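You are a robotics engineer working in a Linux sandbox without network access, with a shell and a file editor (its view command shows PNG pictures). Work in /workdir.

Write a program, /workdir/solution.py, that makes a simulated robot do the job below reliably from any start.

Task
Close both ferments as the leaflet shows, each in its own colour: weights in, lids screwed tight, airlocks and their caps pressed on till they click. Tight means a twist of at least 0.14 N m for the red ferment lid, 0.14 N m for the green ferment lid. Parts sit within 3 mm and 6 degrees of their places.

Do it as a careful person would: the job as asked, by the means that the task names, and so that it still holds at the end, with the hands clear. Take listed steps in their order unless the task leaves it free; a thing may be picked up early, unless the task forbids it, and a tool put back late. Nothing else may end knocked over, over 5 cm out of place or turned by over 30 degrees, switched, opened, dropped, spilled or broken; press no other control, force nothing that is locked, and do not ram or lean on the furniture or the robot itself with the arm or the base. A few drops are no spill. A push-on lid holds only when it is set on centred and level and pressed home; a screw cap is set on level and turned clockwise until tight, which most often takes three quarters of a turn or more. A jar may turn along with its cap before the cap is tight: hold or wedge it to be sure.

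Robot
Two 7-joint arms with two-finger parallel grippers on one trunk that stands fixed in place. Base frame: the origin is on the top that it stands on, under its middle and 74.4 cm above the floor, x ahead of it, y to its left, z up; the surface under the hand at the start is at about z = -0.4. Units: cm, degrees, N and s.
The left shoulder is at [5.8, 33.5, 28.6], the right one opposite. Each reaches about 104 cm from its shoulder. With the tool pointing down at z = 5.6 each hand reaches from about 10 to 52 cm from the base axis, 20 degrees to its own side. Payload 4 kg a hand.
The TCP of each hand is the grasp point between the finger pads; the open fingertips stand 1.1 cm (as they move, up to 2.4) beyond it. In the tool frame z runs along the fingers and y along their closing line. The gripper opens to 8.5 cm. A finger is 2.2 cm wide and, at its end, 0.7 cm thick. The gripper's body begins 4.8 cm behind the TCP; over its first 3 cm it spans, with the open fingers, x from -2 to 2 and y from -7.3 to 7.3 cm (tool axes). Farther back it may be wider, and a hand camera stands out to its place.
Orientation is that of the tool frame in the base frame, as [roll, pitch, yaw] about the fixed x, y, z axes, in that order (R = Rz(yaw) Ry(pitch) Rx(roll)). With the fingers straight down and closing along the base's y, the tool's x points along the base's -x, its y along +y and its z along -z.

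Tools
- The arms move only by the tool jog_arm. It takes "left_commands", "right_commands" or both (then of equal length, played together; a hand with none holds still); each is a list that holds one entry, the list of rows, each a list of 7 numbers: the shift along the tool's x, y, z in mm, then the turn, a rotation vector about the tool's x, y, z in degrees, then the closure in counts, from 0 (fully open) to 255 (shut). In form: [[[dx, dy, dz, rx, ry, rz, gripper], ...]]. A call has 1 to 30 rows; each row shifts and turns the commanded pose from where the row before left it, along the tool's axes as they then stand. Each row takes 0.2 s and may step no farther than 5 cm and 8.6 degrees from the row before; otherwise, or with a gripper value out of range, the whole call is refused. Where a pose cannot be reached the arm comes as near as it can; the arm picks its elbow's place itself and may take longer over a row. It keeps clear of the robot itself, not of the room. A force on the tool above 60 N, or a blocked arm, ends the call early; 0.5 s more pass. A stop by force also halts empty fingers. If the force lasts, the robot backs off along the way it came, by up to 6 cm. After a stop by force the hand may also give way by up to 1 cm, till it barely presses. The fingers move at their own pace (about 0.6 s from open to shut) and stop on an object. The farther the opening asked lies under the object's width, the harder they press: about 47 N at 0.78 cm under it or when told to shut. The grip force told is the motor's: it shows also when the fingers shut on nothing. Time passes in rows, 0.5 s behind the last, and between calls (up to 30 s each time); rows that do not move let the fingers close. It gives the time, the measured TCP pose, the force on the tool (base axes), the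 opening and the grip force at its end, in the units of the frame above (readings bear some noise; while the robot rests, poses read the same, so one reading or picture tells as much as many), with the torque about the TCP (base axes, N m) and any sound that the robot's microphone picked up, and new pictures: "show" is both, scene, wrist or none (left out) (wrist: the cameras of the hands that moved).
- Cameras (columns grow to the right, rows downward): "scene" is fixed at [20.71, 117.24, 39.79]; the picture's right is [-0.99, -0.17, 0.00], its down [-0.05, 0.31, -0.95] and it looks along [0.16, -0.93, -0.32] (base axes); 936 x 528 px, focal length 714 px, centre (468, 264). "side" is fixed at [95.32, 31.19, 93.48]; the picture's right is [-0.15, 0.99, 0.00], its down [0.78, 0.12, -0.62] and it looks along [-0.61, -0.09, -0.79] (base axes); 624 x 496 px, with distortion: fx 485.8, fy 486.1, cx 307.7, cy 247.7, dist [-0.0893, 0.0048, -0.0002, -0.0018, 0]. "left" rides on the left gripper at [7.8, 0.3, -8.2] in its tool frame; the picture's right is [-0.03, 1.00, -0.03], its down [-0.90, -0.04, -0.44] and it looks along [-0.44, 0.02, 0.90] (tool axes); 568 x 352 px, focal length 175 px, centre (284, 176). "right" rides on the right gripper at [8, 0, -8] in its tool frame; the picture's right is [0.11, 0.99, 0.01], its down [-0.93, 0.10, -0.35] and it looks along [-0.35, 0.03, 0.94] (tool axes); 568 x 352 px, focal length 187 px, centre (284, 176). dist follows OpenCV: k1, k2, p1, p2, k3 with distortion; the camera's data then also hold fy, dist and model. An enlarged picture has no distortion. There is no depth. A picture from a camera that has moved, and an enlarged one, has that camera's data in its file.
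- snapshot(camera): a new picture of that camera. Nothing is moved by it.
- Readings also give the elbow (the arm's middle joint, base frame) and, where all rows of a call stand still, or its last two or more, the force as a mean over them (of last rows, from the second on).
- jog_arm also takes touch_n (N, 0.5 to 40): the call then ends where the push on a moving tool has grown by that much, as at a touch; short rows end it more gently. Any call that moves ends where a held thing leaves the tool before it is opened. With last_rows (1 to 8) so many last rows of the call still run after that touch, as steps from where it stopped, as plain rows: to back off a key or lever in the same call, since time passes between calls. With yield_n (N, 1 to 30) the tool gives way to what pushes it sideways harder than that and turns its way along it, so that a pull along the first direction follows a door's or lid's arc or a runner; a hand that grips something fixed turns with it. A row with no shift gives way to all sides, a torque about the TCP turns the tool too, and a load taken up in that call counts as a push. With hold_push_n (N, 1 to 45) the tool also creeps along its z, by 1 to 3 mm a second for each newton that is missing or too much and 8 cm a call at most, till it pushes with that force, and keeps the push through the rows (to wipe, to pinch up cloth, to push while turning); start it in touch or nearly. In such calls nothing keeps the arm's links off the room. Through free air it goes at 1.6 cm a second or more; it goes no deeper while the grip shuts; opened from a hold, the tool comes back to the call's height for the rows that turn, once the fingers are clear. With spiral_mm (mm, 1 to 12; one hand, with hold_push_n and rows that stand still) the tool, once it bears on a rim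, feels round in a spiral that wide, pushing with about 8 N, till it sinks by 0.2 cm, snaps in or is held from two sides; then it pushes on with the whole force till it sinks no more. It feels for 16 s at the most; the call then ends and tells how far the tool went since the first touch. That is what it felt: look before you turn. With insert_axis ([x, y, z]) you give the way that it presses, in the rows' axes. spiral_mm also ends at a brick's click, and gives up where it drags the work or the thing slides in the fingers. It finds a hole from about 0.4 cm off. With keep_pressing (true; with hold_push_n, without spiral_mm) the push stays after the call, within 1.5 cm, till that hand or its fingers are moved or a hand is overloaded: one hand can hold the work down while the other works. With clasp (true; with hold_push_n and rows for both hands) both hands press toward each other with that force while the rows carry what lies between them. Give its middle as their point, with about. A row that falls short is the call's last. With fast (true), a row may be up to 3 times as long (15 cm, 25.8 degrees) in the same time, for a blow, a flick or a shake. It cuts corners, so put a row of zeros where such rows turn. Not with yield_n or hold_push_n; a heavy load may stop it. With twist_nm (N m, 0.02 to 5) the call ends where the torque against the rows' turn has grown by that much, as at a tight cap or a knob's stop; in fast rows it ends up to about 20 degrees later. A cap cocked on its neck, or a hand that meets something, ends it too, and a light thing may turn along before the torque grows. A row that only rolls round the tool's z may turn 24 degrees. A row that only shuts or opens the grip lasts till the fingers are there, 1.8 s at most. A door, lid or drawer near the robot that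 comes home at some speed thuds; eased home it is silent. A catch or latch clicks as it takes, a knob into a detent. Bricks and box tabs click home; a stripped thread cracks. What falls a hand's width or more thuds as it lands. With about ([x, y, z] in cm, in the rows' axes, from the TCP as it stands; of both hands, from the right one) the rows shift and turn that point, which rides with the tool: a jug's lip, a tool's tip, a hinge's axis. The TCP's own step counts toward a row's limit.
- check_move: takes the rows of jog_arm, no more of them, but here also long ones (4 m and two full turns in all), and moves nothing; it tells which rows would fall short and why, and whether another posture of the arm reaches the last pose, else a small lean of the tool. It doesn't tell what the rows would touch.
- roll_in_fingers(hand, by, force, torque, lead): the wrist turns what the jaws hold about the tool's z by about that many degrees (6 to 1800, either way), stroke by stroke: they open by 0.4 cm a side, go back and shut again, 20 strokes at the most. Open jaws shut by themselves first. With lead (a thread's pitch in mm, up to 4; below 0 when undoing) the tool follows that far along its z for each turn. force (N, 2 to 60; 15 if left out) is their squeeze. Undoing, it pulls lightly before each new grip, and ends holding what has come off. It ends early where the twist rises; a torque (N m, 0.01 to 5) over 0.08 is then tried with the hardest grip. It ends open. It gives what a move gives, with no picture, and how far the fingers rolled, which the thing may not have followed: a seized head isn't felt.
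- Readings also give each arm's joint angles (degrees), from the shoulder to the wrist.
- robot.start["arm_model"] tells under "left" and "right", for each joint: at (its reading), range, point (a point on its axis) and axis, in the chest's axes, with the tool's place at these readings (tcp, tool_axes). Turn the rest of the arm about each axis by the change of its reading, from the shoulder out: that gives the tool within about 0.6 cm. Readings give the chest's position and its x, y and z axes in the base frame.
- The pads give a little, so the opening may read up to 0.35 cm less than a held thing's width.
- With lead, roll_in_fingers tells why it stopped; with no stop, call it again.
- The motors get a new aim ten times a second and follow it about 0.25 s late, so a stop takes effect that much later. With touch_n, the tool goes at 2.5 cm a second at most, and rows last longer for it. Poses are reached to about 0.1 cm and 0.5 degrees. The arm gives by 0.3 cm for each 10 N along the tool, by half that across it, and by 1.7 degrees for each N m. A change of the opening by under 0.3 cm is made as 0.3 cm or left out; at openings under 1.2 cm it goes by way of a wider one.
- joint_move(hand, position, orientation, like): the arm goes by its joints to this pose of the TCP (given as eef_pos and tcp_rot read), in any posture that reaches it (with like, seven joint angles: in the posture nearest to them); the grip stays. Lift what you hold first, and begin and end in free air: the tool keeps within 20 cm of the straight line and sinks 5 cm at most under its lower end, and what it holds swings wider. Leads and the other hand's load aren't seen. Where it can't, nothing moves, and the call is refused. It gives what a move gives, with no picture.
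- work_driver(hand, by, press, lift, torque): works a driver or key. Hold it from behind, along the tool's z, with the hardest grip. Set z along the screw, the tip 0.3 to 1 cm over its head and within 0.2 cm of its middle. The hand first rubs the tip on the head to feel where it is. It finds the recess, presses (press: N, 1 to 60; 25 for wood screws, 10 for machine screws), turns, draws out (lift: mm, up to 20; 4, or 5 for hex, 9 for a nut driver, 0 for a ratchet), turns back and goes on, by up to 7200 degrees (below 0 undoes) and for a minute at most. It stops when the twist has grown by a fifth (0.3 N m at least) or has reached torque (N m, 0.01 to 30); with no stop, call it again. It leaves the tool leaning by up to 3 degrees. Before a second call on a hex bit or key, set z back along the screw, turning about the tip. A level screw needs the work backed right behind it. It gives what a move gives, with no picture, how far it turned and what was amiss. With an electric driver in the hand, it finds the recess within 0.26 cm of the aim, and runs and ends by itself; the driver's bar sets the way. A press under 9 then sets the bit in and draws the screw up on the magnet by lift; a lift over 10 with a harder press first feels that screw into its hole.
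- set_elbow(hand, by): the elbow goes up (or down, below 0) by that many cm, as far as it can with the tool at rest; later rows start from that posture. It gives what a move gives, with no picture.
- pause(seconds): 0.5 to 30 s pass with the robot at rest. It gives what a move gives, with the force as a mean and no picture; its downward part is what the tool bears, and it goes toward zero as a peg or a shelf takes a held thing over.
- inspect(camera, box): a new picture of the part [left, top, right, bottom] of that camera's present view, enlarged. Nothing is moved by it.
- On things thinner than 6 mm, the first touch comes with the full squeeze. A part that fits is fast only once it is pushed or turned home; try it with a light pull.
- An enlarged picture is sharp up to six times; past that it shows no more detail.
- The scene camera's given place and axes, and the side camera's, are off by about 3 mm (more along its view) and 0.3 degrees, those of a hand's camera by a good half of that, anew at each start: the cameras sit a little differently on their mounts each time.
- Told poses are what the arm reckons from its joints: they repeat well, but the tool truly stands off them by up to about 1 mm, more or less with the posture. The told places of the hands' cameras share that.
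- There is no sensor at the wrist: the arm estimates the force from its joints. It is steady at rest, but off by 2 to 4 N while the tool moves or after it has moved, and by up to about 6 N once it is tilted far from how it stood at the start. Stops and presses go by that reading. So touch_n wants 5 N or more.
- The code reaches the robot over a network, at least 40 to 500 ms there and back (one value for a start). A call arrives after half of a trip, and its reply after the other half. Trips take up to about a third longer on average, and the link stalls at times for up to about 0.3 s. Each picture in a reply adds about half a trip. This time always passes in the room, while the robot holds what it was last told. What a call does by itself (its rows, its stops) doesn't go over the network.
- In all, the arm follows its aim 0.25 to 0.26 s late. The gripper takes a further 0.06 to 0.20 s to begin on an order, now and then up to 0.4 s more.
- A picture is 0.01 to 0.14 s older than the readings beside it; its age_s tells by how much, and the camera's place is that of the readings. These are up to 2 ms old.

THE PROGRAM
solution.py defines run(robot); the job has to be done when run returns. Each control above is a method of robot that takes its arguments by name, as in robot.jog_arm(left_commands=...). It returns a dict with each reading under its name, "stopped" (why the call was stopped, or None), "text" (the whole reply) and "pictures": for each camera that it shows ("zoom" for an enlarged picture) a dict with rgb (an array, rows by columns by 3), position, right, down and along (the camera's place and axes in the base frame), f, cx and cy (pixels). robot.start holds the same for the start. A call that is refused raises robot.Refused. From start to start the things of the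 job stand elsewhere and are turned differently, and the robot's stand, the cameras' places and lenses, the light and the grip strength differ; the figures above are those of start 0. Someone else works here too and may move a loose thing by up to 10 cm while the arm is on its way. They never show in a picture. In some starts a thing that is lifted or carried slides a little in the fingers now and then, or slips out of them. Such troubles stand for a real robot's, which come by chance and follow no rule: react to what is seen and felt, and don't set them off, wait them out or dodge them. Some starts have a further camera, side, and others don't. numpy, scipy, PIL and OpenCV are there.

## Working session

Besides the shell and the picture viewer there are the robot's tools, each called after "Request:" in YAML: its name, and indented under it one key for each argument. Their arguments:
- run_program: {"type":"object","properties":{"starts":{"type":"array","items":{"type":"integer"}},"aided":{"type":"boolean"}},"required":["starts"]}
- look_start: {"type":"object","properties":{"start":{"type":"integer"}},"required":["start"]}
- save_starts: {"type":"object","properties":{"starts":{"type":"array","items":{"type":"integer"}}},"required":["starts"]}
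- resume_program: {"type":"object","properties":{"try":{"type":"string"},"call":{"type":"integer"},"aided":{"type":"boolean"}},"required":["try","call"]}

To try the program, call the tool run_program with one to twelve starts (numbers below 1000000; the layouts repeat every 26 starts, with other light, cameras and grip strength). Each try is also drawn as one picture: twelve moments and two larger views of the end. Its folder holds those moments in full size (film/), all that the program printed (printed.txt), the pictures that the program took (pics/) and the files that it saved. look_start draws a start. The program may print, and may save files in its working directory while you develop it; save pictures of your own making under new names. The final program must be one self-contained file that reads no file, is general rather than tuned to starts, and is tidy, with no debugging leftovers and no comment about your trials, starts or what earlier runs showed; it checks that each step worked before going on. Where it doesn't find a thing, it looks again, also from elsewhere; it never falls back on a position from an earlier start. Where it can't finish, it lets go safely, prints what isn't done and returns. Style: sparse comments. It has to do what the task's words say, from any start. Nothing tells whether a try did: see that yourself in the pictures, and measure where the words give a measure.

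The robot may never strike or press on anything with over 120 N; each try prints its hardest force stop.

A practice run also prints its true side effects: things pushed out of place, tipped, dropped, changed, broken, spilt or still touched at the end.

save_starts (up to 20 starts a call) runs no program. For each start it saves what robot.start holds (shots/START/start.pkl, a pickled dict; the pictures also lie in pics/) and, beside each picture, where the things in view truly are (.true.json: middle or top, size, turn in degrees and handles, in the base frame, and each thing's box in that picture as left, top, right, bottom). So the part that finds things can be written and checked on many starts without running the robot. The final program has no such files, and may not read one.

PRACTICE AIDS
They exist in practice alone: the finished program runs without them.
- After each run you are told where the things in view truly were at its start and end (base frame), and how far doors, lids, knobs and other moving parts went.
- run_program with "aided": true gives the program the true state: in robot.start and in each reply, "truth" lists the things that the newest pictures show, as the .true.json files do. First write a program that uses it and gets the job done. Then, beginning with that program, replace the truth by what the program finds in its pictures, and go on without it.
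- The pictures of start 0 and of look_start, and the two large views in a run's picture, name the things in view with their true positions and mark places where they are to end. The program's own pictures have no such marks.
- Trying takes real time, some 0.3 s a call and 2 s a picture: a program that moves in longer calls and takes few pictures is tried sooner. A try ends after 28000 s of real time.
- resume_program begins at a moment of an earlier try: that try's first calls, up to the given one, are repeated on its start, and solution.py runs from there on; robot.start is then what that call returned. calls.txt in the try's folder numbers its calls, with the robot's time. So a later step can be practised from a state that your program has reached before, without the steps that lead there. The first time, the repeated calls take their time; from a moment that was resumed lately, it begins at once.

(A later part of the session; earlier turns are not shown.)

```bash
cd /workdir && cat src/60_job.py
```

```text
# ---------------------------------------------------------------- the job

STATIONS = (((32, 53, 49), (34, 41, 0), 25), ((46, 28, 49), (35, 31, 0), 0), ((28, 7, 49), (32, 19, 0), 25))
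ASIDE = np.vstack([np.zeros(3), circle(4, 0, 8), circle(8.5, 1, 8), circle(10, 6, 8)])
# How far back and down a level hand may go to see past its fingers.
RETREATS = ((0, 0), (9, 1), (9, 7), (16, 7))
OVER_SEAT = ((3.5, 15), (5, 22))
BEFORE_END = ((2, 16), (5, 20), (9, 17), (9, 30), (16, 22))
CARRIERS = {None: (RING, LEVEL), 'jar': (JAR_IN_RING, SIDEWAYS), 'lid': (SHAPES['lid'], LEVEL),
            'airlock': (SHAPES['airlock'], (1, 1, 1, 0.3, 0.3, 1))}
# Where the fingertips can bear on a part: the height of its top and the opening that meets it.
TOPS = {'lid': (1.6, 3.7), 'airlock': (8.5, 2.4), 'cap': (1.3, 1.6)}
# A jar that slides in the fingers is still held by its neck.
SQUEEZE, NECK = 0.9, 5.3
TIGHT = 0.14
THREAD, STROKE = 450, 250
TRIES = 8


class Job:
    def __init__(self, robot):
        self.robot, self.readings = robot, dict(robot.start)
        self.hands = [Hand(robot, self.readings, side) for side in ('left', 'right')]
        self.hands[0].other, self.hands[1].other = self.hands[::-1]
        self.world = World([hand.chain.shoulder for hand in self.hands])
        self.surveys, self.lost = 0, True

    # ------------------------------------------------------------ moving about

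    def unwind(self, hand):
        """Rows let the shoulder wind up by degrees; set it back where there is room to."""
        joints = hand.read('joint angles')
        if abs(joints[2]) > 25 and clearance(self.world, hand, np.linspace(joints, hand.posture, 7)).min() > 1.5:
            hand.swing_to(hand.pose, hand.posture)

    def drive(self, hand, postures, by_joints):
        """Go through the postures leg by leg; tell whether the arm kept to them."""
        for first in range(0, len(postures) - 1, 16):
            leg = postures[first:first + 17]
            path = hand.chain.forward(leg)
            # Rows leave it open which way a straight wrist will bend.
            if by_joints or np.abs(leg[:, 5]).min() < 10:
                stopped = any(hand.swing_to(path[i], leg[i]) for i in range(len(leg) - 1, 0, -4)[::-1])
            else:
                stopped = hand.follow(path)
            if stopped:
                raise Lost(f'the {hand.side} hand met something on its way')
            if not hand.pose.near(path[-1], 0.9, 1.5):
                return False
            self.unwind(hand)
        return True

    def travel(self, hand, goal):
        chain = hand.chain
        for by_joints in (False, True, False):
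            postures = np.vstack([chain.nearest(goal, hand.posture), chain.easiest(goal)])
            posture = postures[np.argmin(chain.strain(postures) + [0, 1])]
            if chain.slack(posture) < 0:
                break
            if self.drive(hand, route(self.world, hand, posture), by_joints):
                return
        raise Setback(f'out of reach for the {hand.side} hand')

    def park(self, hand):
        place = np.array([18, 72, 40]) * hand.mirror
        rest = Pose(place, frame(-UP, place - hand.chain.shoulder))
        if not hand.pose.near(rest, 3, 12):
            self.travel(hand, rest)

    def ease(self, hand, goal, speed=1.5, touch=8):
        """Move gently toward the goal till something is touched; return how far it still is."""
        way = unit(goal.p - hand.pose.p)
        for _ in range(4):
            before = hand.pose.p
            if not hand.line(goal, speed, touch_n=touch) or (hand.pose.p - before) @ way < 0.1:
                break
        return (goal.p - hand.pose.p) @ way

    # ------------------------------------------------------------ looking

    def survey(self):
        """Look over the whole bench, from a little elsewhere each time."""
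        panoramas, triples = [], []
        elsewhere = min(self.surveys, 1) * 5 * direction(90, 137 * (self.surveys - 1))
        self.surveys += 1
        for hand in self.hands:
            if hand.pose.p[2] < 35:
                hand.line(Pose(at_height(hand.pose.p, 37), hand.pose.rot))
        for hand in self.hands:
            self.park(hand.other)
            hand.opening = OPEN
            for eye, aim, pitch in STATIONS:
                rot = frame(np.subtract(aim, eye) * hand.mirror, X) @ turn(Y, 10)
                eye = eye * hand.mirror + elsewhere
                self.travel(hand, Pose(eye - rot @ hand.mount.p, rot))
                if hand.correction is ORIGIN:
                    hand.calibrate()
                panoramas.append(hand.panorama())
                rot = rot @ turn(Y, pitch)
                triples.append([])
                for shift in (0, -7 * X, 7 * Y * hand.mirror):
                    hand.line(Pose(eye + shift - rot @ hand.mount.p, rot))
                    triples[-1].append(hand.snapshot())
        self.world.read_furniture(panoramas)
        self.world.read_parts(panoramas)
        del panoramas
        self.world.read_clutter(np.vstack([surface_points(triple, self.world.table) for triple in triples]))
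        self.lost = False

    def onlooker(self, point, rings):
        """The hand that looks most easily at this point, open and with the other out of its way."""
        hand = min(self.hands, key=lambda hand: np.sort(effort(hand, overlooks(hand, point, rings)))[25])
        self.park(hand.other)
        hand.grip(OPEN)
        return hand

    def watch(self, hand, shape, pose, tools, count=2, margin=1.2, without=(), endwise=False):
        views = []
        for tool in vantages(self.world, hand, shape, pose, tools, count, [hand.part, *without], endwise):
            self.travel(hand, tool)
            views.append(hand.look(shape, pose, margin))
        return views

    def hunt(self, part):
        """Search the surroundings of where the part was last, and failing that the whole bench."""
        if part.pose:
            spot, rings = Pose(at_height(part.middle, self.world.table + THICK)), [(5, 39), (14, 39)]
            hand = self.onlooker(spot.p, rings)
            views = self.watch(hand, PATCH, spot, overlooks(hand, spot.p, rings), 3, without=self.world.parts.values())
            fit = self.world.seek(part, views, spot.p[:2, None] + [-17, 17])
            if fit.match > 0.85 * part.shape.sure:
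                part.pose, part.astray = fit.pose, False
                return
        self.survey()
        if not part.pose:
            raise Setback(f'the {part} is not in sight')

    def confirm(self, part, views):
        """Measure a loose part in close views; tell whether it is still there in the last of them."""
        shape = part.shape
        ways = [part.pose] if part.lies_either_way else [part.pose, flipped(shape, part.pose)]
        fits = [polish(shape, way, views) for way in ways]
        fit = max(fits, key=lambda fit: fit.match - 0.1 * (fit.pose.axis[2] < -0.2))
        fit = refine(shape, fit.pose, views, start=0.1)
        newest = refine(shape, fit.pose, views[-1:], FIXED, start=0.05)
        if min(fit.match, 1.3 * newest.match) < shape.sure or tint_of(shape, fit.pose, part.colour, views) < 0.15:
            return False
        pose = part.pose = fit.pose
        if shape.ends_alike and not part.lies_either_way:
            mouth_up = pose if pose.axis[2] < 0 else flipped(shape, pose)
            pose = mouth_up if openness(shape, mouth_up, views) > 0 else flipped(shape, mouth_up)
        if angle(pose.axis, UP) < (1.5 if part.kind == 'airlock' else 7):
            pose = refine(shape, Pose(pose.at(shape.height / 2) - shape.height / 2 * UP), views, LEVEL, start=0.1).pose
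        part.pose = pose
        return pose.p[2] - shape.underside(pose.axis) > self.world.table - 0.7

    def tell_ends(self, part):
        """Look at both ends of a lying part, and turn its pose round if need be."""
        shape, ways, views = part.shape, [part.pose, flipped(part.shape, part.pose)], []
        for way in ways:
            point = part.middle - (11 + shape.height / 2) * way.axis
            hand = self.onlooker(point, BEFORE_END)
            tools = overlooks(hand, point, BEFORE_END)
            views += self.watch(hand, shape, way, tools, 1, shape.height / 3 + 0.5, [part], endwise=True)
        if shape.ends_alike:
            scores = [openness(shape, track(shape, way, [view], 0.5, 6).pose, [view]) for way, view in zip(ways, views)]
        else:
            scores = [track(shape, way, views, starts=5).match for way in ways]
        part.pose = ways[np.argmax(scores)]

    def check_load(self, hand):
        shape = hand.part.shape
        fit = fit_held(shape, hand.pose, hand.held, hand.look(shape, hand.load, with_load=False))
        if fit.match < 0.85 * shape.sure:
            raise Setback(f'the {hand.part} has slid in the fingers')
        hand.held = hand.pose.inverse() @ fit.pose

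    def check_carrier(self, hand, part, hover):
        """Measure what the part goes onto, with the arm that brings it."""
        world, carrier = self.world, self.world.carrier(part)
        shape, loose = CARRIERS[SEATS[part.kind][0]]
        pose = carrier.pose if carrier else world.ring(part.ferment)
        ahead = at_height(hover.axis, 0)
        tools = hover.shifted(np.vstack([ASIDE - back * ahead - down * norm(ahead) * UP for back, down in RETREATS]))
        fit = realign(shape, pose, self.watch(hand, shape, pose, tools, without=world.stack(part.ferment)), loose)
        if fit.match < shape.sure:
            raise Lost(f'the place for the {part} is not where it was')
        shift = fit.pose.p - pose.p
        for other in world.stack(part.ferment):
            other.pose = fit.pose if other is carrier else other.pose.shifted(shift)
        if not carrier:
            world.stand = world.stand.shifted(shift)

    def is_seated(self, hand, part):
        shape, seat = part.shape, self.world.seat(part)
        hand.grip(OPEN)
        tools = overlooks(hand, seat.at(shape.height), OVER_SEAT)
        views = self.watch(hand, shape, seat, tools, without=[part, *self.world.stack(part.ferment)])
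        if part.kind == 'bell':
            airlock = self.world.carrier(part)
            airlock.pose = realign(airlock.shape, airlock.pose, views, SIDEWAYS).pose
        fit = refine(shape, self.world.seat(part), views, SIDEWAYS)
        if fit.match < 0.75 * shape.sure or norm(fit.pose.p - self.world.seat(part).p) > 0.5:
            return False
        part.pose = fit.pose
        return True

    # ------------------------------------------------------------ taking and setting down

    def approach(self, part):
        """Get a hand over the part, looking closely, till plan and sight agree."""
        if part.lies_either_way:
            self.tell_ends(part)
        pick, views = choose_pick(self.world, self.hands, part), []
        hand = pick.hand
        self.park(hand.other)
        hand.opening = OPEN
        for count in (3 if part.kind == 'jar' else 2, 1, 1):
            views = views[-2:] + self.watch(hand, part.shape, part.pose, pick.hover.shifted(ASIDE), count, 1.5, [part])
            if not self.confirm(part, views):
                part.false_places.append(part.middle)
                raise Setback(f'the {part} is not where it was')
            pick = choose_pick(self.world, [hand], part)
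            if hand.pose.near(pick.hover, 12, 35):
                break
        self.travel(hand, pick.hover)
        return pick

    def take(self, part):
        pick = self.approach(part)
        hand, grasp, shape = pick.hand, pick.grasp, part.shape
        hand.opening = pick.opening
        above = pick.tool.advanced(-max(reach(pick.opening) - grasp.held.place(shape.cloud)[:, 2].min() + 0.8, 2))
        hand.trim(above)
        last = refine(shape, part.pose, [hand.look(shape, part.pose)], RESTING, Pose(part.middle), 0.1)
        if last.match < 0.6 * shape.sure:
            raise Setback(f'the {part} has moved')
        if self.ease(hand, pick.tool, 2.5) > 0.35:
            part.bumps.extend(pick.tool.place(fingertips(grasp.width)))
            raise Setback(f'the fingers met something beside the {part}')
        hand.grip(min(grasp.width, NECK) - SQUEEZE)
        if not -0.5 < hand.width - grasp.width < 0.15:
            part.bumps.extend(pick.tool.place(fingertips(grasp.width)))
            raise Setback(f'the fingers did not close on the {part}')
        part.bumps.clear()
        foot = (hand.pose.inverse() @ part.pose).p
        hand.part, hand.held, hand.taken_at = part, Pose(foot * [1, 0, 1], grasp.held.rot), hand.pose
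        hand.line(hand.pose.shifted(5 * UP), 6)
        return pick

    def let_go(self, hand, slack=1.4, clear=3.0):
        """Open the fingers and draw them back clear of the part."""
        back = reach(hand.width) - hand.held.place(hand.part.shape.cloud)[:, 2].min()
        hand.release(hand.width + slack)
        hand.line(hand.pose.advanced(-back - clear), 6)

    def put(self, hand, tool):
        self.travel(hand, tool.shifted(5 * UP))
        if self.ease(hand, tool.shifted(0.7 * UP), 2.5) < 0.3:
            self.ease(hand, tool.shifted(-0.5 * UP), 1, 6)
        self.let_go(hand, 2.4)

    def set_down(self, hand):
        """Set the held part down in a free place; tell whether it stands as it was held."""
        part = hand.part
        with contextlib.suppress(Setback):
            self.check_load(hand)
        spots = free_spots(self.world, hand, part)
        _, tool, rest = resting_place(self.world, hand, part, hand.held, hand.width, spots)
        if tool is None:
            raise Setback(f'no room to set the {part} down')
        self.put(hand, tool)
        upright, part.pose = angle(part.pose.axis, UP) < 10, rest
        return upright

    # ------------------------------------------------------------ fitting

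    def line_up(self, hand):
        """Bring the held part just over its seat; return the tool's pose with the part let in."""
        world, part = self.world, hand.part
        goal = goal_of(world, part, hand.held, hand.width)
        _, tool = fitting(world, hand, part, hand.held, hand.width)
        rise = part.entry - (goal.p - world.seat(part).p) @ goal.axis
        self.check_carrier(hand, part, tool.shifted((rise + 4) * UP))
        for gap in (2.5, 0.7):
            goal = goal_of(world, part, hand.held, hand.width)
            tool = Pose(goal.p, swing(hand.load.axis, goal.axis) @ hand.load.rot) @ hand.held.inverse()
            if gap > 1:
                self.travel(hand, tool.shifted((rise + gap) * goal.axis))
                self.check_load(hand)
        hand.trim(tool.shifted((rise + gap) * goal.axis))
        return tool

    def shortfall(self, hand):
        seat = self.world.seat(hand.part)
        return (hand.load.p - seat.p) @ seat.axis

    def lower_in(self, hand, tool):
        part = hand.part
        over = 0 if part.kind == 'bell' else 0.1
        if self.ease(hand, tool.shifted(-over * UP), 1.2) > over + 0.35:
            return False
        if part.kind != 'jar':
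            hand.trim(Pose(at_height(tool.p, hand.pose.p[2] + over), tool.rot))
        self.let_go(hand, 0.55 if part.kind == 'weight' else 1.4)
        if not self.is_seated(hand, part):
            raise Setback(f'the {part} does not sit in its place')
        return True

    def walk(self, hand, bell, move):
        """Shift a bell inside its airlock: one fingertip tips it a little and pivots it on its rim."""
        opening, tipping = 3.5, 0.15 * unit(np.cross(UP, move))
        from_tip = Pose(np.array([0, opening / 2 + 0.5, reach(opening)])).inverse()
        top = self.world.seat(bell).at(bell.shape.height)
        tools = Pose(top - (move + tipping) / 2, frame(-UP, tipping)).spun([0, 180]) @ from_tip
        costs = effort(hand, tools) + crowding(self.world, tools, opening, [bell, *self.world.stack(bell.ferment)])
        tool, hand.opening = tools[costs.argmin()], opening
        self.travel(hand, tool.advanced(-5))
        hand.trim(tool.advanced(-2))
        if self.ease(hand, tool.advanced(0.4), 0.8, 5) < 0.8:
            rows = np.arange(25)[:, None]
            pressed, tipped, pivoted = ramp(rows, 0, 3), ramp(rows, 3, 7) - ramp(rows, 19, 24), ramp(rows, 8, 18)
            tips = (hand.pose @ from_tip.inverse()).shifted(pivoted * move + tipped * tipping - 0.14 * pressed * UP)
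            hand.follow(tips.spun(-pivoted[:, 0] * np.degrees(norm(move) / bell.shape.radius)) @ from_tip)
        hand.line(hand.pose.advanced(-0.5), 0.5)
        self.lift_off(hand)

    def centre(self, bell):
        hand = min(self.hands, key=lambda hand: norm(hand.pose.p - bell.middle))
        for leeway in np.linspace(0.15, 0.24, 7):
            move = at_height(self.world.seat(bell).p - bell.pose.p, 0)
            if norm(move) < leeway:
                return
            self.walk(hand, bell, move)
            if not self.is_seated(hand, bell):
                break
        raise Setback(f'the {bell} does not come to the middle')

    def bear_on(self, hand, part):
        """Set the fingertips on top of a part; return how far it stands above its seat."""
        top, opening = TOPS[part.kind]
        tool = Pose(self.world.seat(part).at(top + reach(opening)), frame(-UP, hand.pose.rot[:, 0] + 0.01 * X))
        hand.grip(opening)
        if not hand.pose.near(tool, 6, 10):
            tool = tool.spun(YAWS[effort(hand, tool.spun(YAWS)).argmin()])
            self.travel(hand, tool.advanced(-3))
        hand.trim(tool.advanced(-1))
        self.ease(hand, tool.advanced(0.6), 1)
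        return hand.pose.p[2] - tool.p[2]

    def lift_off(self, hand):
        clear = hand.pose.advanced(-4.5)
        if hand.line(clear, 8):
            hand.line(clear, 8)

    def wind_back(self, hand, lid, wanted):
        """Turn the empty hand back till it has this much room clockwise; return what it has."""
        for _ in range(2):
            back = min(wanted - turning_room(self.world, hand, lid), turning_room(self.world, hand, lid, -1))
            if back > 10:
                rows = int(back / 20) + 1
                hand.jog([[0, 0, 0, 0, 0, -back / rows]] * rows)
        self.unwind(hand)
        return turning_room(self.world, hand, lid)

    def wind(self, hand, lid, degrees):
        """Turn the lid clockwise by its rim, stroke by stroke, pressing it on its thread."""
        grasp, seat = GRASPS['lid'][0], self.world.seat(lid)
        while degrees > 1:
            if hand.part:
                stroke = np.clip(turning_room(self.world, hand, lid), 1, min(degrees, STROKE))
            else:
                hand.grip(grasp.width + 1.4)
                stroke = degrees / np.ceil(degrees / STROKE)
                stroke = min(stroke, max(self.wind_back(hand, lid, stroke + 20), 40))
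                foot = at_height(seat.p, max(lid.pose.p[2], seat.p[2]))
                hand.trim(Pose(foot + grasp.held.p[2] * UP, frame(-UP, hand.pose.rot[:, 0])))
                hand.grip(grasp.width - SQUEEZE)
                hand.part, hand.held = lid, grasp.held
            axis = Pose(hand.load.p)
            turns = axis.spun(-np.linspace(0, stroke, int(stroke / 8) + 2)) @ axis.inverse()
            hand.follow(turns @ hand.pose, hold_push_n=13)
            self.let_go(hand, clear=2.5)
            degrees -= stroke

    def tighten(self, hand, lid):
        """Wedge the jar in its ring by bearing on the lid while turning it; return the twist and its height."""
        def twist(**options):
            hand.jog([[0, 0, 0, 0, 0, 3]] * 4, **options)
            return hand.read('moment')[2]

        room = self.wind_back(hand, lid, 190)
        idle = np.mean([twist() for _ in range(4)])
        height, torques = self.bear_on(hand, lid), [0]
        for _ in range(np.clip(room // 12 - 4, 5, 10)):
            torque = twist(hold_push_n=35, keep_pressing=True) - idle
            if hand.read('contact_force')[2] > 25:
                torques.append(torque)
            if len(torques) > 4 and np.mean(torques[-3:]) > 1.8 * TIGHT:
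                break
        self.lift_off(hand)
        return np.mean(torques[-3:]), height

    def screw_on(self, hand, tool):
        lid = hand.part
        self.ease(hand, tool, 0.8)
        if self.shortfall(hand) > lid.entry - 0.3:
            return False
        for degrees, margin, leeway in ((THREAD + 15, 1.5, 0.3), (STROKE, 1.25, 0.4), (THREAD, 1, 0.55)):
            with contextlib.suppress(Setback):
                self.wind(hand, lid, degrees)
                torque, height = self.tighten(hand, lid)
                if torque > margin * TIGHT and height < leeway:
                    return True
        lid.tries = TRIES
        raise Setback(f'the {lid} does not come tight')

    def press_on(self, hand, tool):
        part, hand.clicked = hand.part, False
        self.ease(hand, tool, 0.8)
        if self.shortfall(hand) > part.entry - 0.25 and not hand.clicked:
            return False
        way = (-self.world.seat(part).axis @ hand.pose.rot).tolist()
        for force in (15, 24):
            if not hand.clicked:
                hand.jog(np.zeros((6, 6)), hold_push_n=force, insert_axis=way)
        self.let_go(hand)
        if not hand.clicked:
            self.bear_on(hand, part)
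            for force in (32, 45, 45):
                if not hand.clicked:
                    hand.jog(np.zeros((8, 6)), hold_push_n=force)
            self.lift_off(hand)
        if not hand.clicked:
            raise Setback(f'the {part} does not click')
        return True

    def fit(self, part):
        for _ in range(4):
            pick = self.take(part)
            if pick.rest is None:
                break
            if not self.set_down(pick.hand):
                self.hunt(part)
        else:
            raise Setback(f'the {part} does not come to lie so that it can be fitted')
        hand = pick.hand
        join = {'lid': self.screw_on, 'airlock': self.press_on, 'cap': self.press_on}.get(part.kind, self.lower_in)
        for _ in range(3):
            if join(hand, self.line_up(hand)):
                return
            hand.line(hand.pose.shifted((part.entry + 2) * UP), 5)
        raise Setback(f'the {part} does not go in')

    # ------------------------------------------------------------ the whole

    def free(self, hand):
        """Put down whatever the hand holds, and get it clear."""
        if hand.part:
            with contextlib.suppress(Setback, self.robot.Refused):
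                self.set_down(hand)
        if hand.part:
            with contextlib.suppress(Setback, self.robot.Refused):
                self.put(hand, hand.taken_at)
        if hand.part:
            with contextlib.suppress(Dropped):
                self.ease(hand, hand.pose.shifted((self.world.table - hand.pose.p[2]) * UP), 2)
            hand.release(hand.width + 1.4)
        if hand.pose.p[2] < self.world.table + 26:
            hand.grip(hand.width + 0.6)
            hand.line(hand.pose.advanced(-5), 8)

    def fell_in(self, part):
        """Whether a part that only has to lie in its place has got there by itself."""
        seat = self.world.seat(part)
        if part.kind in TOPS or not part.pose or norm((part.middle - seat.p)[:2]) > 2:
            return False
        return self.is_seated(self.onlooker(seat.at(part.shape.height), OVER_SEAT), part)

    def attempt(self, part):
        after_survey = self.lost
        try:
            if self.lost:
                self.survey()
            if not self.fell_in(part):
                if part.astray:
                    self.hunt(part)
                self.fit(part)
            if part.kind == 'bell':
                self.centre(part)
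            part.pose, part.fitted = self.world.seat(part), True
        except (Setback, self.robot.Refused) as setback:
            print(f'Setback: {setback}.')
            part.tries, part.astray = part.tries + 1, True
            for hand in self.hands:
                self.free(hand)
            if isinstance(setback, Lost):
                self.lost = True
                if after_survey and part.kind == 'weight':
                    self.world.carrier(part).fitted = False

    def next_part(self):
        undone = [part for part in self.world.parts.values() if not part.fitted]
        given_up = {part.ferment for part in undone if part.tries >= TRIES}
        return next((part for part in undone if part.ferment not in given_up), None)

    def review(self, cap):
        """See that a finished ferment still stands with its cap on."""
        with contextlib.suppress(Setback, self.robot.Refused):
            cap.fitted = cap.fitted and self.is_seated(self.onlooker(cap.middle, OVER_SEAT), cap)

    def run(self):
        while part := self.next_part():
            self.attempt(part)
        for colour in COLOURS:
            self.review(self.world.parts[colour, 'cap'])
        for hand in self.hands:
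            with contextlib.suppress(Setback, self.robot.Refused):
                self.park(hand)
        undone = [str(part) for part in self.world.parts.values() if not part.fitted]
        print(f"Not done: {', '.join(undone)}." if undone else 'Both ferments are closed.')


def run(robot):
    Job(robot).run()
```

Request:
run_program:
  starts: [221,200,201,202,203,204,205,206]

```text
start 221: the program ran to its end; ended at 1008 s after 634 calls; force stops 0; side effects: none; picture: runs/039_start221/film.png
truly, at the start (base frame, cm): ferment stand middle [30.5, -15.3, 1.3], turned -101.0 degrees; chilli jar middle [32.3, 26.4, 6.6], turned -91.0 degrees; pickle weight middle [20.4, 15.4, 2.2], turned -158.0 degrees; airlock bell middle [12.7, 15.5, 0.6], turned 90.0 degrees; gherkin jar middle [37.2, -54.7, 6.6], turned -93.0 degrees; pickle weight middle [28.0, -55.5, 2.2], turned -87.0 degrees; airlock bell middle [33.6, -36.3, 2.7], turned 38.0 degrees; red ferment lid middle [20.7, 31.0, 1.8], turned 17.0 degrees; red airlock middle [28.4, 36.6, 2.4], turned -66.0 degrees; red airlock cap middle [19.3, 37.2, 1.5], turned 101.0 degrees; green ferment lid middle [27.5, -46.5, 1.8], turned -87.0 degrees; green airlock middle [36.7, -46.0, 5.1], turned -87.0 degrees; green airlock cap middle [27.0, -38.0, 1.5], turned -87.0 degrees; address label middle [33.2, -96.7, 7.1], turned -84.0 degrees; label feeder middle [35.8, -96.4, 3.4], turned -84.0 degrees; butter muslin middle [59.7, -7.8, 2.8], its own corners [[46.4, -7.9, 3.5], [57.1, -16.0, 0.0], [63.0, -18.8, 1.6], [59.4, -7.2, 6.1]], 28% lying open
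truly, at the end (base frame, cm): ferment stand middle [30.6, -15.3, 1.3], turned -101.0 degrees; chilli jar middle [32.0, -9.7, 6.9], turned -161.0 degrees; pickle weight middle [31.8, -9.8, 10.3], turned 162.0 degrees; airlock bell middle [32.0, -9.7, 17.2], turned -49.0 degrees; gherkin jar middle [29.6, -20.8, 6.9], turned -48.0 degrees; pickle weight middle [29.6, -20.8, 10.3], turned -57.0 degrees; airlock bell middle [29.5, -20.7, 17.2], turned 41.0 degrees; red ferment lid middle [32.0, -9.7, 12.3], turned -38.0 degrees; red airlock middle [32.0, -9.7, 16.4], turned -49.0 degrees; red airlock cap middle [32.0, -9.7, 20.4], turned 45.0 degrees; green ferment lid middle [29.6, -20.8, 12.3], turned 155.0 degrees; green airlock middle [29.6, -20.8, 16.4], turned -39.0 degrees; green airlock cap middle [29.6, -20.8, 20.4], turned -52.0 degrees; address label middle [33.2, -96.7, 7.1], turned -84.0 degrees; little jam jar middle [9.8, -94.2, 3.0], turned -76.0 degrees
Both ferments are closed.

start 200: the program ran to its end; ended at 1000 s after 644 calls; force stops 0; side effects: none; picture: runs/039_start200/film.png
truly, at the start (base frame, cm): ferment stand middle [20.8, -7.1, 1.1], turned -119.0 degrees; chilli jar middle [37.2, 22.3, 6.4], turned -110.0 degrees; pickle weight middle [26.7, 22.3, 2.1], turned -98.0 degrees; airlock bell middle [36.1, 35.5, 2.6], turned -147.0 degrees; gherkin jar middle [24.4, -50.4, 6.4], turned -105.0 degrees; pickle weight middle [15.3, -49.4, 2.1], turned -99.0 degrees; airlock bell middle [24.7, -31.3, 2.6], turned 159.0 degrees; red ferment lid middle [28.0, 31.2, 1.7], turned -98.0 degrees; red airlock middle [29.0, 39.8, 2.3], turned -77.0 degrees; red airlock cap middle [21.6, 24.5, 1.0], turned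 -9.0 degrees; green ferment lid middle [16.6, -40.5, 1.7], turned -99.0 degrees; green airlock middle [41.0, -44.0, 1.1], turned -18.0 degrees; green airlock cap middle [15.4, -28.6, 1.3], turned 146.0 degrees; butter muslin middle [53.8, -10.9, 2.7], its own corners [[40.5, -9.5, 3.4], [50.2, -18.7, -0.1], [55.5, -22.2, 1.5], [53.5, -10.2, 6.1]], 28% lying open; enamel tray middle [52.0, -14.3, 0.7], turned -86.0 degrees; ferment leaflet middle [60.1, 24.3, 12.8], turned -94.0 degrees
truly, at the end (base frame, cm): ferment stand middle [20.8, -7.0, 1.1], turned -119.0 degrees; chilli jar middle [23.7, -2.3, 6.7], turned 164.0 degrees; pickle weight middle [23.7, -2.1, 10.2], turned -114.0 degrees; airlock bell middle [23.7, -2.2, 17.1], turned 135.0 degrees; gherkin jar middle [18.4, -11.9, 6.7], turned -23.0 degrees; pickle weight middle [18.4, -12.0, 10.2], turned -16.0 degrees; airlock bell middle [18.3, -11.9, 17.1], turned 174.0 degrees; red ferment lid middle [23.7, -2.3, 12.2], turned 162.0 degrees; red airlock middle [23.7, -2.3, 16.3], turned 23.0 degrees; red airlock cap middle [23.7, -2.3, 20.3], turned 141.0 degrees; green ferment lid middle [18.4, -11.9, 12.2], turned -165.0 degrees; green airlock middle [18.4, -11.9, 16.3], turned 6.0 degrees; green airlock cap middle [18.4, -11.9, 20.3], turned -127.0 degrees; address label middle [9.9, -92.5, 7.0], turned -99.0 degrees; label feeder middle [12.4, -92.9, 3.2], turned -99.0 degrees; fruit leather box middle [-1.6, -84.8, 4.0], turned 173.0 degrees
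Both ferments are closed.

start 201: the program ran to its end; ended at 908 s after 604 calls; force stops 0; side effects: none; picture: runs/039_start201/film.png
truly, at the start (base frame, cm): ferment stand middle [30.3, -11.1, 1.6], turned -85.0 degrees; chilli jar middle [44.5, 20.0, 4.4], turned -88.0 degrees; pickle weight middle [22.5, 13.7, 2.6], turned -180.0 degrees; airlock bell middle [20.9, 32.0, 3.1], turned 22.0 degrees; gherkin jar middle [41.1, -51.3, 6.9], turned -90.0 degrees; pickle weight middle [32.0, -52.5, 2.6], turned -84.0 degrees; airlock bell middle [37.3, -32.6, 3.1], turned 73.0 degrees; red ferment lid middle [28.9, 18.5, 2.2], turned 91.0 degrees; red airlock middle [32.4, 38.6, 2.8], turned 41.0 degrees; red airlock cap middle [20.6, 36.7, 1.8], turned 6.0 degrees; green ferment lid middle [31.1, -43.5, 2.2], turned -84.0 degrees; green airlock middle [40.3, -42.6, 5.4], turned -84.0 degrees; green airlock cap middle [27.3, -33.5, 1.8], turned -154.0 degrees; ferment leaflet middle [58.2, 25.7, 13.2], turned -86.0 degrees; chilli board middle [27.6, 26.7, 1.2], turned -84.0 degrees; butter muslin middle [53.8, -9.2, 3.2], its own corners [[40.6, -7.1, 3.9], [49.8, -16.9, 0.4], [55.0, -20.6, 2.0], [53.6, -8.5, 6.5]], 28% lying open
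truly, at the end (base frame, cm): ferment stand middle [30.4, -11.0, 1.6], turned -85.0 degrees; chilli jar middle [30.1, -5.4, 7.2], turned 111.0 degrees; pickle weight middle [30.1, -5.4, 10.7], turned 151.0 degrees; airlock bell middle [30.1, -5.3, 17.6], turned 33.0 degrees; gherkin jar middle [31.2, -16.5, 7.2], turned -51.0 degrees; pickle weight middle [31.1, -16.6, 10.7], turned -45.0 degrees; airlock bell middle [31.2, -16.4, 17.6], turned 110.0 degrees; red ferment lid middle [30.1, -5.4, 12.7], turned -14.0 degrees; red airlock middle [30.1, -5.4, 16.8], turned 52.0 degrees; red airlock cap middle [30.1, -5.4, 20.8], turned -33.0 degrees; green ferment lid middle [31.2, -16.5, 12.7], turned -153.0 degrees; green airlock middle [31.2, -16.5, 16.8], turned -36.0 degrees; green airlock cap middle [31.2, -16.5, 20.8], turned 179.0 degrees; fruit leather box middle [22.9, -90.8, 4.5], turned -173.0 degrees; little jam jar middle [12.5, -92.8, 3.4], turned -76.0 degrees; address label middle [35.9, -95.6, 7.5], turned -84.0 degrees
Both ferments are closed.

start 202: the program ran to its end; ended at 922 s after 623 calls; force stops 0; side effects: none; picture: runs/039_start202/film.png
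truly, at the start (base frame, cm): ferment stand middle [23.9, -14.9, 1.3], turned -119.0 degrees; chilli jar middle [36.4, 14.9, 6.6], turned -19.0 degrees; pickle weight middle [20.0, 13.7, 2.3], turned 148.0 degrees; airlock bell middle [30.8, 25.5, 2.8], turned 160.0 degrees; gherkin jar middle [29.4, -57.8, 6.6], turned -98.0 degrees; pickle weight middle [17.2, -38.8, 2.3], turned -145.0 degrees; airlock bell middle [28.9, -37.6, 2.8], turned -139.0 degrees; red ferment lid middle [23.3, 21.7, 1.9], turned -92.0 degrees; red airlock middle [29.7, 30.5, 2.5], turned -102.0 degrees; red airlock cap middle [22.6, 29.7, 1.5], turned 161.0 degrees; green ferment lid middle [20.6, -48.8, 1.9], turned -92.0 degrees; green airlock middle [26.9, -41.9, 2.5], turned -23.0 degrees; green airlock cap middle [33.5, -39.2, 1.5], turned 145.0 degrees; ferment leaflet middle [53.9, 21.0, 12.9], turned -94.0 degrees; butter muslin middle [52.5, -13.0, 2.8], its own corners [[39.4, -11.0, 3.6], [48.6, -20.7, 0.1], [53.8, -24.5, 1.6], [52.3, -12.4, 6.2]], 28% lying open; blue t-shirt middle [56.9, -52.6, 2.8], its own corners (two of the hem, then the upper outer ends) [[50.2, -55.2, -0.2], [56.7, -49.8, -0.1], [64.9, -58.8, -0.2], [50.0, -43.7, -0.2]], the middle of its top edge [68.2, -51.2, -0.2], 22% lying open
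truly, at the end (base frame, cm): ferment stand middle [23.9, -14.9, 1.3], turned -119.0 degrees; chilli jar middle [26.7, -10.0, 6.9], turned -19.0 degrees; pickle weight middle [26.6, -10.0, 10.4], turned 133.0 degrees; airlock bell middle [26.7, -10.0, 17.3], turned 150.0 degrees; gherkin jar middle [21.3, -19.9, 6.9], turned -48.0 degrees; pickle weight middle [21.4, -19.9, 10.4], turned -96.0 degrees; airlock bell middle [21.4, -19.8, 17.3], turned -133.0 degrees; red ferment lid middle [26.7, -10.0, 12.4], turned 175.0 degrees; red airlock middle [26.7, -10.0, 16.4], turned 67.0 degrees; red airlock cap middle [26.7, -10.0, 20.5], turned -167.0 degrees; green ferment lid middle [21.3, -19.9, 12.4], turned -102.0 degrees; green airlock middle [21.3, -19.9, 16.4], turned -38.0 degrees; green airlock cap middle [21.3, -19.9, 20.5], turned -124.0 degrees; address label middle [19.6, -101.3, 7.2], turned -92.0 degrees
Setback: the red ferment's airlock has moved.
Both ferments are closed.

start 203: the program ran to its end; ended at 973 s after 590 calls; force stops 0; side effects: none; picture: runs/039_start203/film.png
truly, at the start (base frame, cm): ferment stand middle [25.8, -13.5, 1.1], turned -98.0 degrees; chilli jar middle [28.1, 17.3, 6.4], turned 79.0 degrees; pickle weight middle [35.9, 32.8, 2.0], turned -176.0 degrees; airlock bell middle [42.7, 25.4, 0.4], turned 90.0 degrees; gherkin jar middle [33.0, -54.9, 6.4], turned -105.0 degrees; pickle weight middle [23.9, -53.7, 2.0], turned -99.0 degrees; airlock bell middle [35.7, -38.4, 2.5], turned -99.0 degrees; red ferment lid middle [31.4, 26.1, 1.6], turned -132.0 degrees; red airlock middle [18.4, 22.3, 1.0], turned -72.0 degrees; red airlock cap middle [27.9, 36.7, 1.3], turned -23.0 degrees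; green ferment lid middle [25.3, -44.9, 1.6], turned -99.0 degrees; green airlock middle [41.6, -37.7, 1.9], turned 23.0 degrees; green airlock cap middle [30.3, -34.1, 1.3], turned 7.0 degrees; ferment leaflet middle [58.8, 27.9, 12.7], turned -88.0 degrees; butter muslin middle [56.6, -10.0, 2.6], its own corners [[43.3, -9.6, 3.3], [53.6, -18.1, -0.1], [59.1, -21.2, 1.5], [56.3, -9.4, 6.0]], 28% lying open; chilli board middle [31.9, 26.6, 0.6], turned -95.0 degrees
truly, at the end (base frame, cm): ferment stand middle [25.8, -13.5, 1.1], turned -98.0 degrees; chilli jar middle [26.8, -7.8, 6.7], turned 77.0 degrees; pickle weight middle [26.9, -7.8, 10.1], turned 108.0 degrees; airlock bell middle [42.7, 25.4, 0.4], turned 90.0 degrees; gherkin jar middle [25.1, -19.0, 6.7], turned -32.0 degrees; pickle weight middle [25.0, -18.9, 10.1], turned -26.0 degrees; airlock bell middle [25.1, -19.0, 17.1], turned -43.0 degrees; red ferment lid middle [26.8, -7.8, 12.2], turned 135.0 degrees; red airlock middle [18.4, 22.3, 1.0], turned -72.0 degrees; red airlock cap middle [27.9, 36.7, 1.3], turned -23.0 degrees; green ferment lid middle [25.1, -19.0, 12.2], turned -145.0 degrees; green airlock middle [25.1, -19.0, 16.2], turned -53.0 degrees; green airlock cap middle [25.1, -19.0, 20.2], turned -46.0 degrees; address label middle [23.4, -95.5, 6.9], turned -92.0 degrees; fruit leather box middle [14.3, -91.7, 1.7], turned -91.0 degrees; label feeder middle [26.0, -95.6, 3.2], turned -92.0 degrees
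Setback: no way to take the red ferment's airlock.
Setback: no way to take the red ferment's airlock.
Setback: no way to take the red ferment's airlock.
Setback: no way to take the red ferment's airlock.
Setback: no way to take the red ferment's airlock.
Setback: no way to take the red ferment's airlock.
Setback: no way to take the red ferment's airlock.
Setback: no way to take the red ferment's airlock.
Not done: red ferment's airlock, red ferment's bell, red ferment's cap.

start 204: the program ran to its end; ended at 1095 s after 668 calls; force stops 0; side effects: none; picture: runs/039_start204/film.png
truly, at the start (base frame, cm): ferment stand middle [17.8, -11.1, 1.0], turned -107.0 degrees; chilli jar middle [35.7, 15.5, 6.3], turned 52.0 degrees; pickle weight middle [23.9, 19.0, 1.9], turned -173.0 degrees; airlock bell middle [33.9, 40.2, 2.4], turned 155.0 degrees; gherkin jar middle [24.5, -50.7, 6.3], turned -111.0 degrees; pickle weight middle [15.6, -48.6, 1.9], turned -105.0 degrees; airlock bell middle [28.9, -31.2, 2.4], turned 74.0 degrees; red ferment lid middle [31.3, 30.2, 1.5], turned -34.0 degrees; red airlock middle [41.5, 32.3, 2.1], turned -82.0 degrees; red airlock cap middle [30.0, 37.5, 1.2], turned -103.0 degrees; green ferment lid middle [17.9, -39.9, 1.5], turned -105.0 degrees; green airlock middle [26.8, -42.4, 4.8], turned -105.0 degrees; green airlock cap middle [20.1, -31.7, 1.2], turned -91.0 degrees; ferment leaflet middle [60.1, 21.1, 12.6], turned -97.0 degrees; butter muslin middle [56.2, -12.7, 2.5], its own corners [[43.2, -10.3, 3.2], [52.2, -20.3, -0.3], [57.2, -24.2, 1.3], [56.1, -12.1, 5.9]], 28% lying open; enamel tray middle [54.3, -16.0, 0.6], turned -90.0 degrees
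truly, at the end (base frame, cm): ferment stand middle [18.0, -11.2, 1.0], turned -106.0 degrees; chilli jar middle [20.0, -5.8, 6.6], turned 80.0 degrees; pickle weight middle [20.1, -5.8, 10.0], turned -175.0 degrees; airlock bell middle [20.0, -5.8, 16.9], turned 91.0 degrees; gherkin jar middle [16.9, -16.5, 6.6], turned -119.0 degrees; pickle weight middle [16.9, -16.4, 10.0], turned -8.0 degrees; airlock bell middle [16.9, -16.5, 16.9], turned 82.0 degrees; red ferment lid middle [20.0, -5.8, 12.0], turned 160.0 degrees; red airlock middle [20.0, -5.8, 16.1], turned 28.0 degrees; red airlock cap middle [20.0, -5.8, 20.1], turned -149.0 degrees; green ferment lid middle [16.9, -16.5, 12.0], turned 37.0 degrees; green airlock middle [16.9, -16.5, 16.1], turned -62.0 degrees; green airlock cap middle [16.9, -16.5, 20.1], turned -17.0 degrees; address label middle [8.4, -92.3, 6.8], turned -99.0 degrees; label feeder middle [11.0, -92.7, 3.1], turned -99.0 degrees
Both ferments are closed.

start 205: the program ran to its end; ended at 842 s after 526 calls; force stops 0; side effects: none; picture: runs/039_start205/film.png
truly, at the start (base frame, cm): ferment stand middle [18.6, 17.7, 0.8], turned -71.0 degrees; chilli jar middle [19.8, 52.1, 6.1], turned 6.0 degrees; pickle weight middle [8.4, 52.6, 1.8], turned -167.0 degrees; airlock bell middle [12.5, 58.6, 2.3], turned 33.0 degrees; gherkin jar middle [37.4, -14.5, 6.1], turned -83.0 degrees; pickle weight middle [28.5, -16.9, 1.8], turned -77.0 degrees; airlock bell middle [40.8, -4.6, 1.1], turned 128.0 degrees; red ferment lid middle [10.4, 65.9, 1.4], turned 170.0 degrees; red airlock middle [20.1, 65.9, 2.0], turned -17.0 degrees; red airlock cap middle [15.9, 74.7, 1.0], turned -21.0 degrees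; green ferment lid middle [26.4, -8.2, 1.4], turned -77.0 degrees; green airlock middle [35.4, -6.1, 4.6], turned -77.0 degrees; green airlock cap middle [23.3, 0.3, 1.0], turned 62.0 degrees; ferment leaflet middle [39.6, 70.5, 12.4], turned -77.0 degrees; butter muslin middle [44.7, 36.4, 2.4], its own corners [[31.5, 37.9, 3.1], [41.0, 28.5, -0.4], [46.4, 25.0, 1.2], [44.5, 37.0, 5.7]], 28% lying open; gherkin board middle [30.9, -7.6, 0.4], turned -77.0 degrees
truly, at the end (base frame, cm): ferment stand middle [18.6, 17.7, 0.8], turned -71.0 degrees; chilli jar middle [17.1, 23.2, 6.4], turned -80.0 degrees; pickle weight middle [17.2, 23.2, 9.9], turned 93.0 degrees; airlock bell middle [12.5, 58.6, 2.3], turned 33.0 degrees; gherkin jar middle [20.6, 12.5, 6.4], turned -86.0 degrees; pickle weight middle [20.4, 12.5, 9.9], turned -111.0 degrees; airlock bell middle [20.6, 12.6, 16.8], turned 128.0 degrees; red ferment lid middle [17.1, 23.2, 12.3], turned -59.0 degrees; red airlock middle [20.1, 65.5, 2.0], turned -94.0 degrees; red airlock cap middle [15.9, 74.7, 1.0], turned -21.0 degrees; green ferment lid middle [20.6, 12.5, 11.9], turned 161.0 degrees; green airlock middle [20.6, 12.5, 15.9], turned -71.0 degrees; green airlock cap middle [20.6, 12.5, 20.0], turned 51.0 degrees; little honey jar middle [18.0, -70.3, 2.6], turned -69.0 degrees; ferment leaflet middle [39.6, 70.5, 12.4], turned -77.0 degrees; mint tea caddy middle [28.1, -67.4, 2.7], turned -87.0 degrees
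Setback: the red ferment's weight slipped out.
Setback: the red ferment's weight slipped out.
Setback: the red ferment's lid does not come tight.
Not done: red ferment's lid, red ferment's airlock, red ferment's bell, red ferment's cap.

start 206: the program ran to its end; ended at 1160 s after 685 calls; force stops 0; side effects: none; picture: runs/039_start206/film.png
truly, at the start (base frame, cm): ferment stand middle [22.3, -6.8, 1.2], turned -88.0 degrees; chilli jar middle [33.2, 13.8, 2.5], turned -171.0 degrees; pickle weight middle [20.8, 23.2, 2.2], turned 55.0 degrees; airlock bell middle [33.0, 34.9, 0.6], turned -76.0 degrees; gherkin jar middle [37.5, -43.4, 6.5], turned -89.0 degrees; pickle weight middle [28.4, -44.9, 2.2], turned -83.0 degrees; airlock bell middle [42.6, -27.9, 0.6], turned -86.0 degrees; red ferment lid middle [27.2, 43.6, 1.8], turned -147.0 degrees; red airlock middle [12.8, 21.9, 1.3], turned 118.0 degrees; red airlock cap middle [16.4, 44.3, 1.4], turned 53.0 degrees; green ferment lid middle [27.2, -36.0, 1.8], turned -83.0 degrees; green airlock middle [36.3, -34.8, 5.0], turned -83.0 degrees; green airlock cap middle [27.0, -26.7, 1.4], turned -20.0 degrees; ferment leaflet middle [54.3, 41.0, 12.8], turned -81.0 degrees; butter muslin middle [55.5, 4.3, 2.8], its own corners [[42.2, 2.9, 3.5], [53.6, -4.2, 0.0], [59.5, -6.4, 1.7], [55.1, 4.9, 6.1]], 28% lying open; enamel tray middle [54.5, 0.6, 0.8], turned -73.0 degrees
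truly, at the end (base frame, cm): ferment stand middle [22.3, -6.8, 1.2], turned -88.0 degrees; chilli jar middle [22.6, -1.2, 6.8], turned 63.0 degrees; pickle weight middle [22.7, -1.4, 10.3], turned 70.0 degrees; airlock bell middle [22.6, -1.3, 17.2], turned 47.0 degrees; gherkin jar middle [23.0, -12.4, 6.8], turned -43.0 degrees; pickle weight middle [22.8, -12.3, 10.3], turned -65.0 degrees; airlock bell middle [23.0, -12.3, 17.2], turned 10.0 degrees; red ferment lid middle [22.6, -1.2, 12.3], turned 18.0 degrees; red airlock middle [22.6, -1.2, 16.4], turned 77.0 degrees; red airlock cap middle [22.6, -1.2, 20.4], turned -21.0 degrees; green ferment lid middle [23.0, -12.4, 12.3], turned 176.0 degrees; green airlock middle [23.0, -12.4, 16.4], turned -19.0 degrees; green airlock cap middle [23.0, -12.4, 20.4], turned -47.0 degrees; little jam jar middle [11.5, -85.9, 3.0], turned -75.0 degrees; address label middle [35.0, -87.9, 7.1], turned -83.0 degrees; fruit leather box middle [20.9, -87.4, 1.8], turned -35.0 degrees
Both ferments are closed.
```

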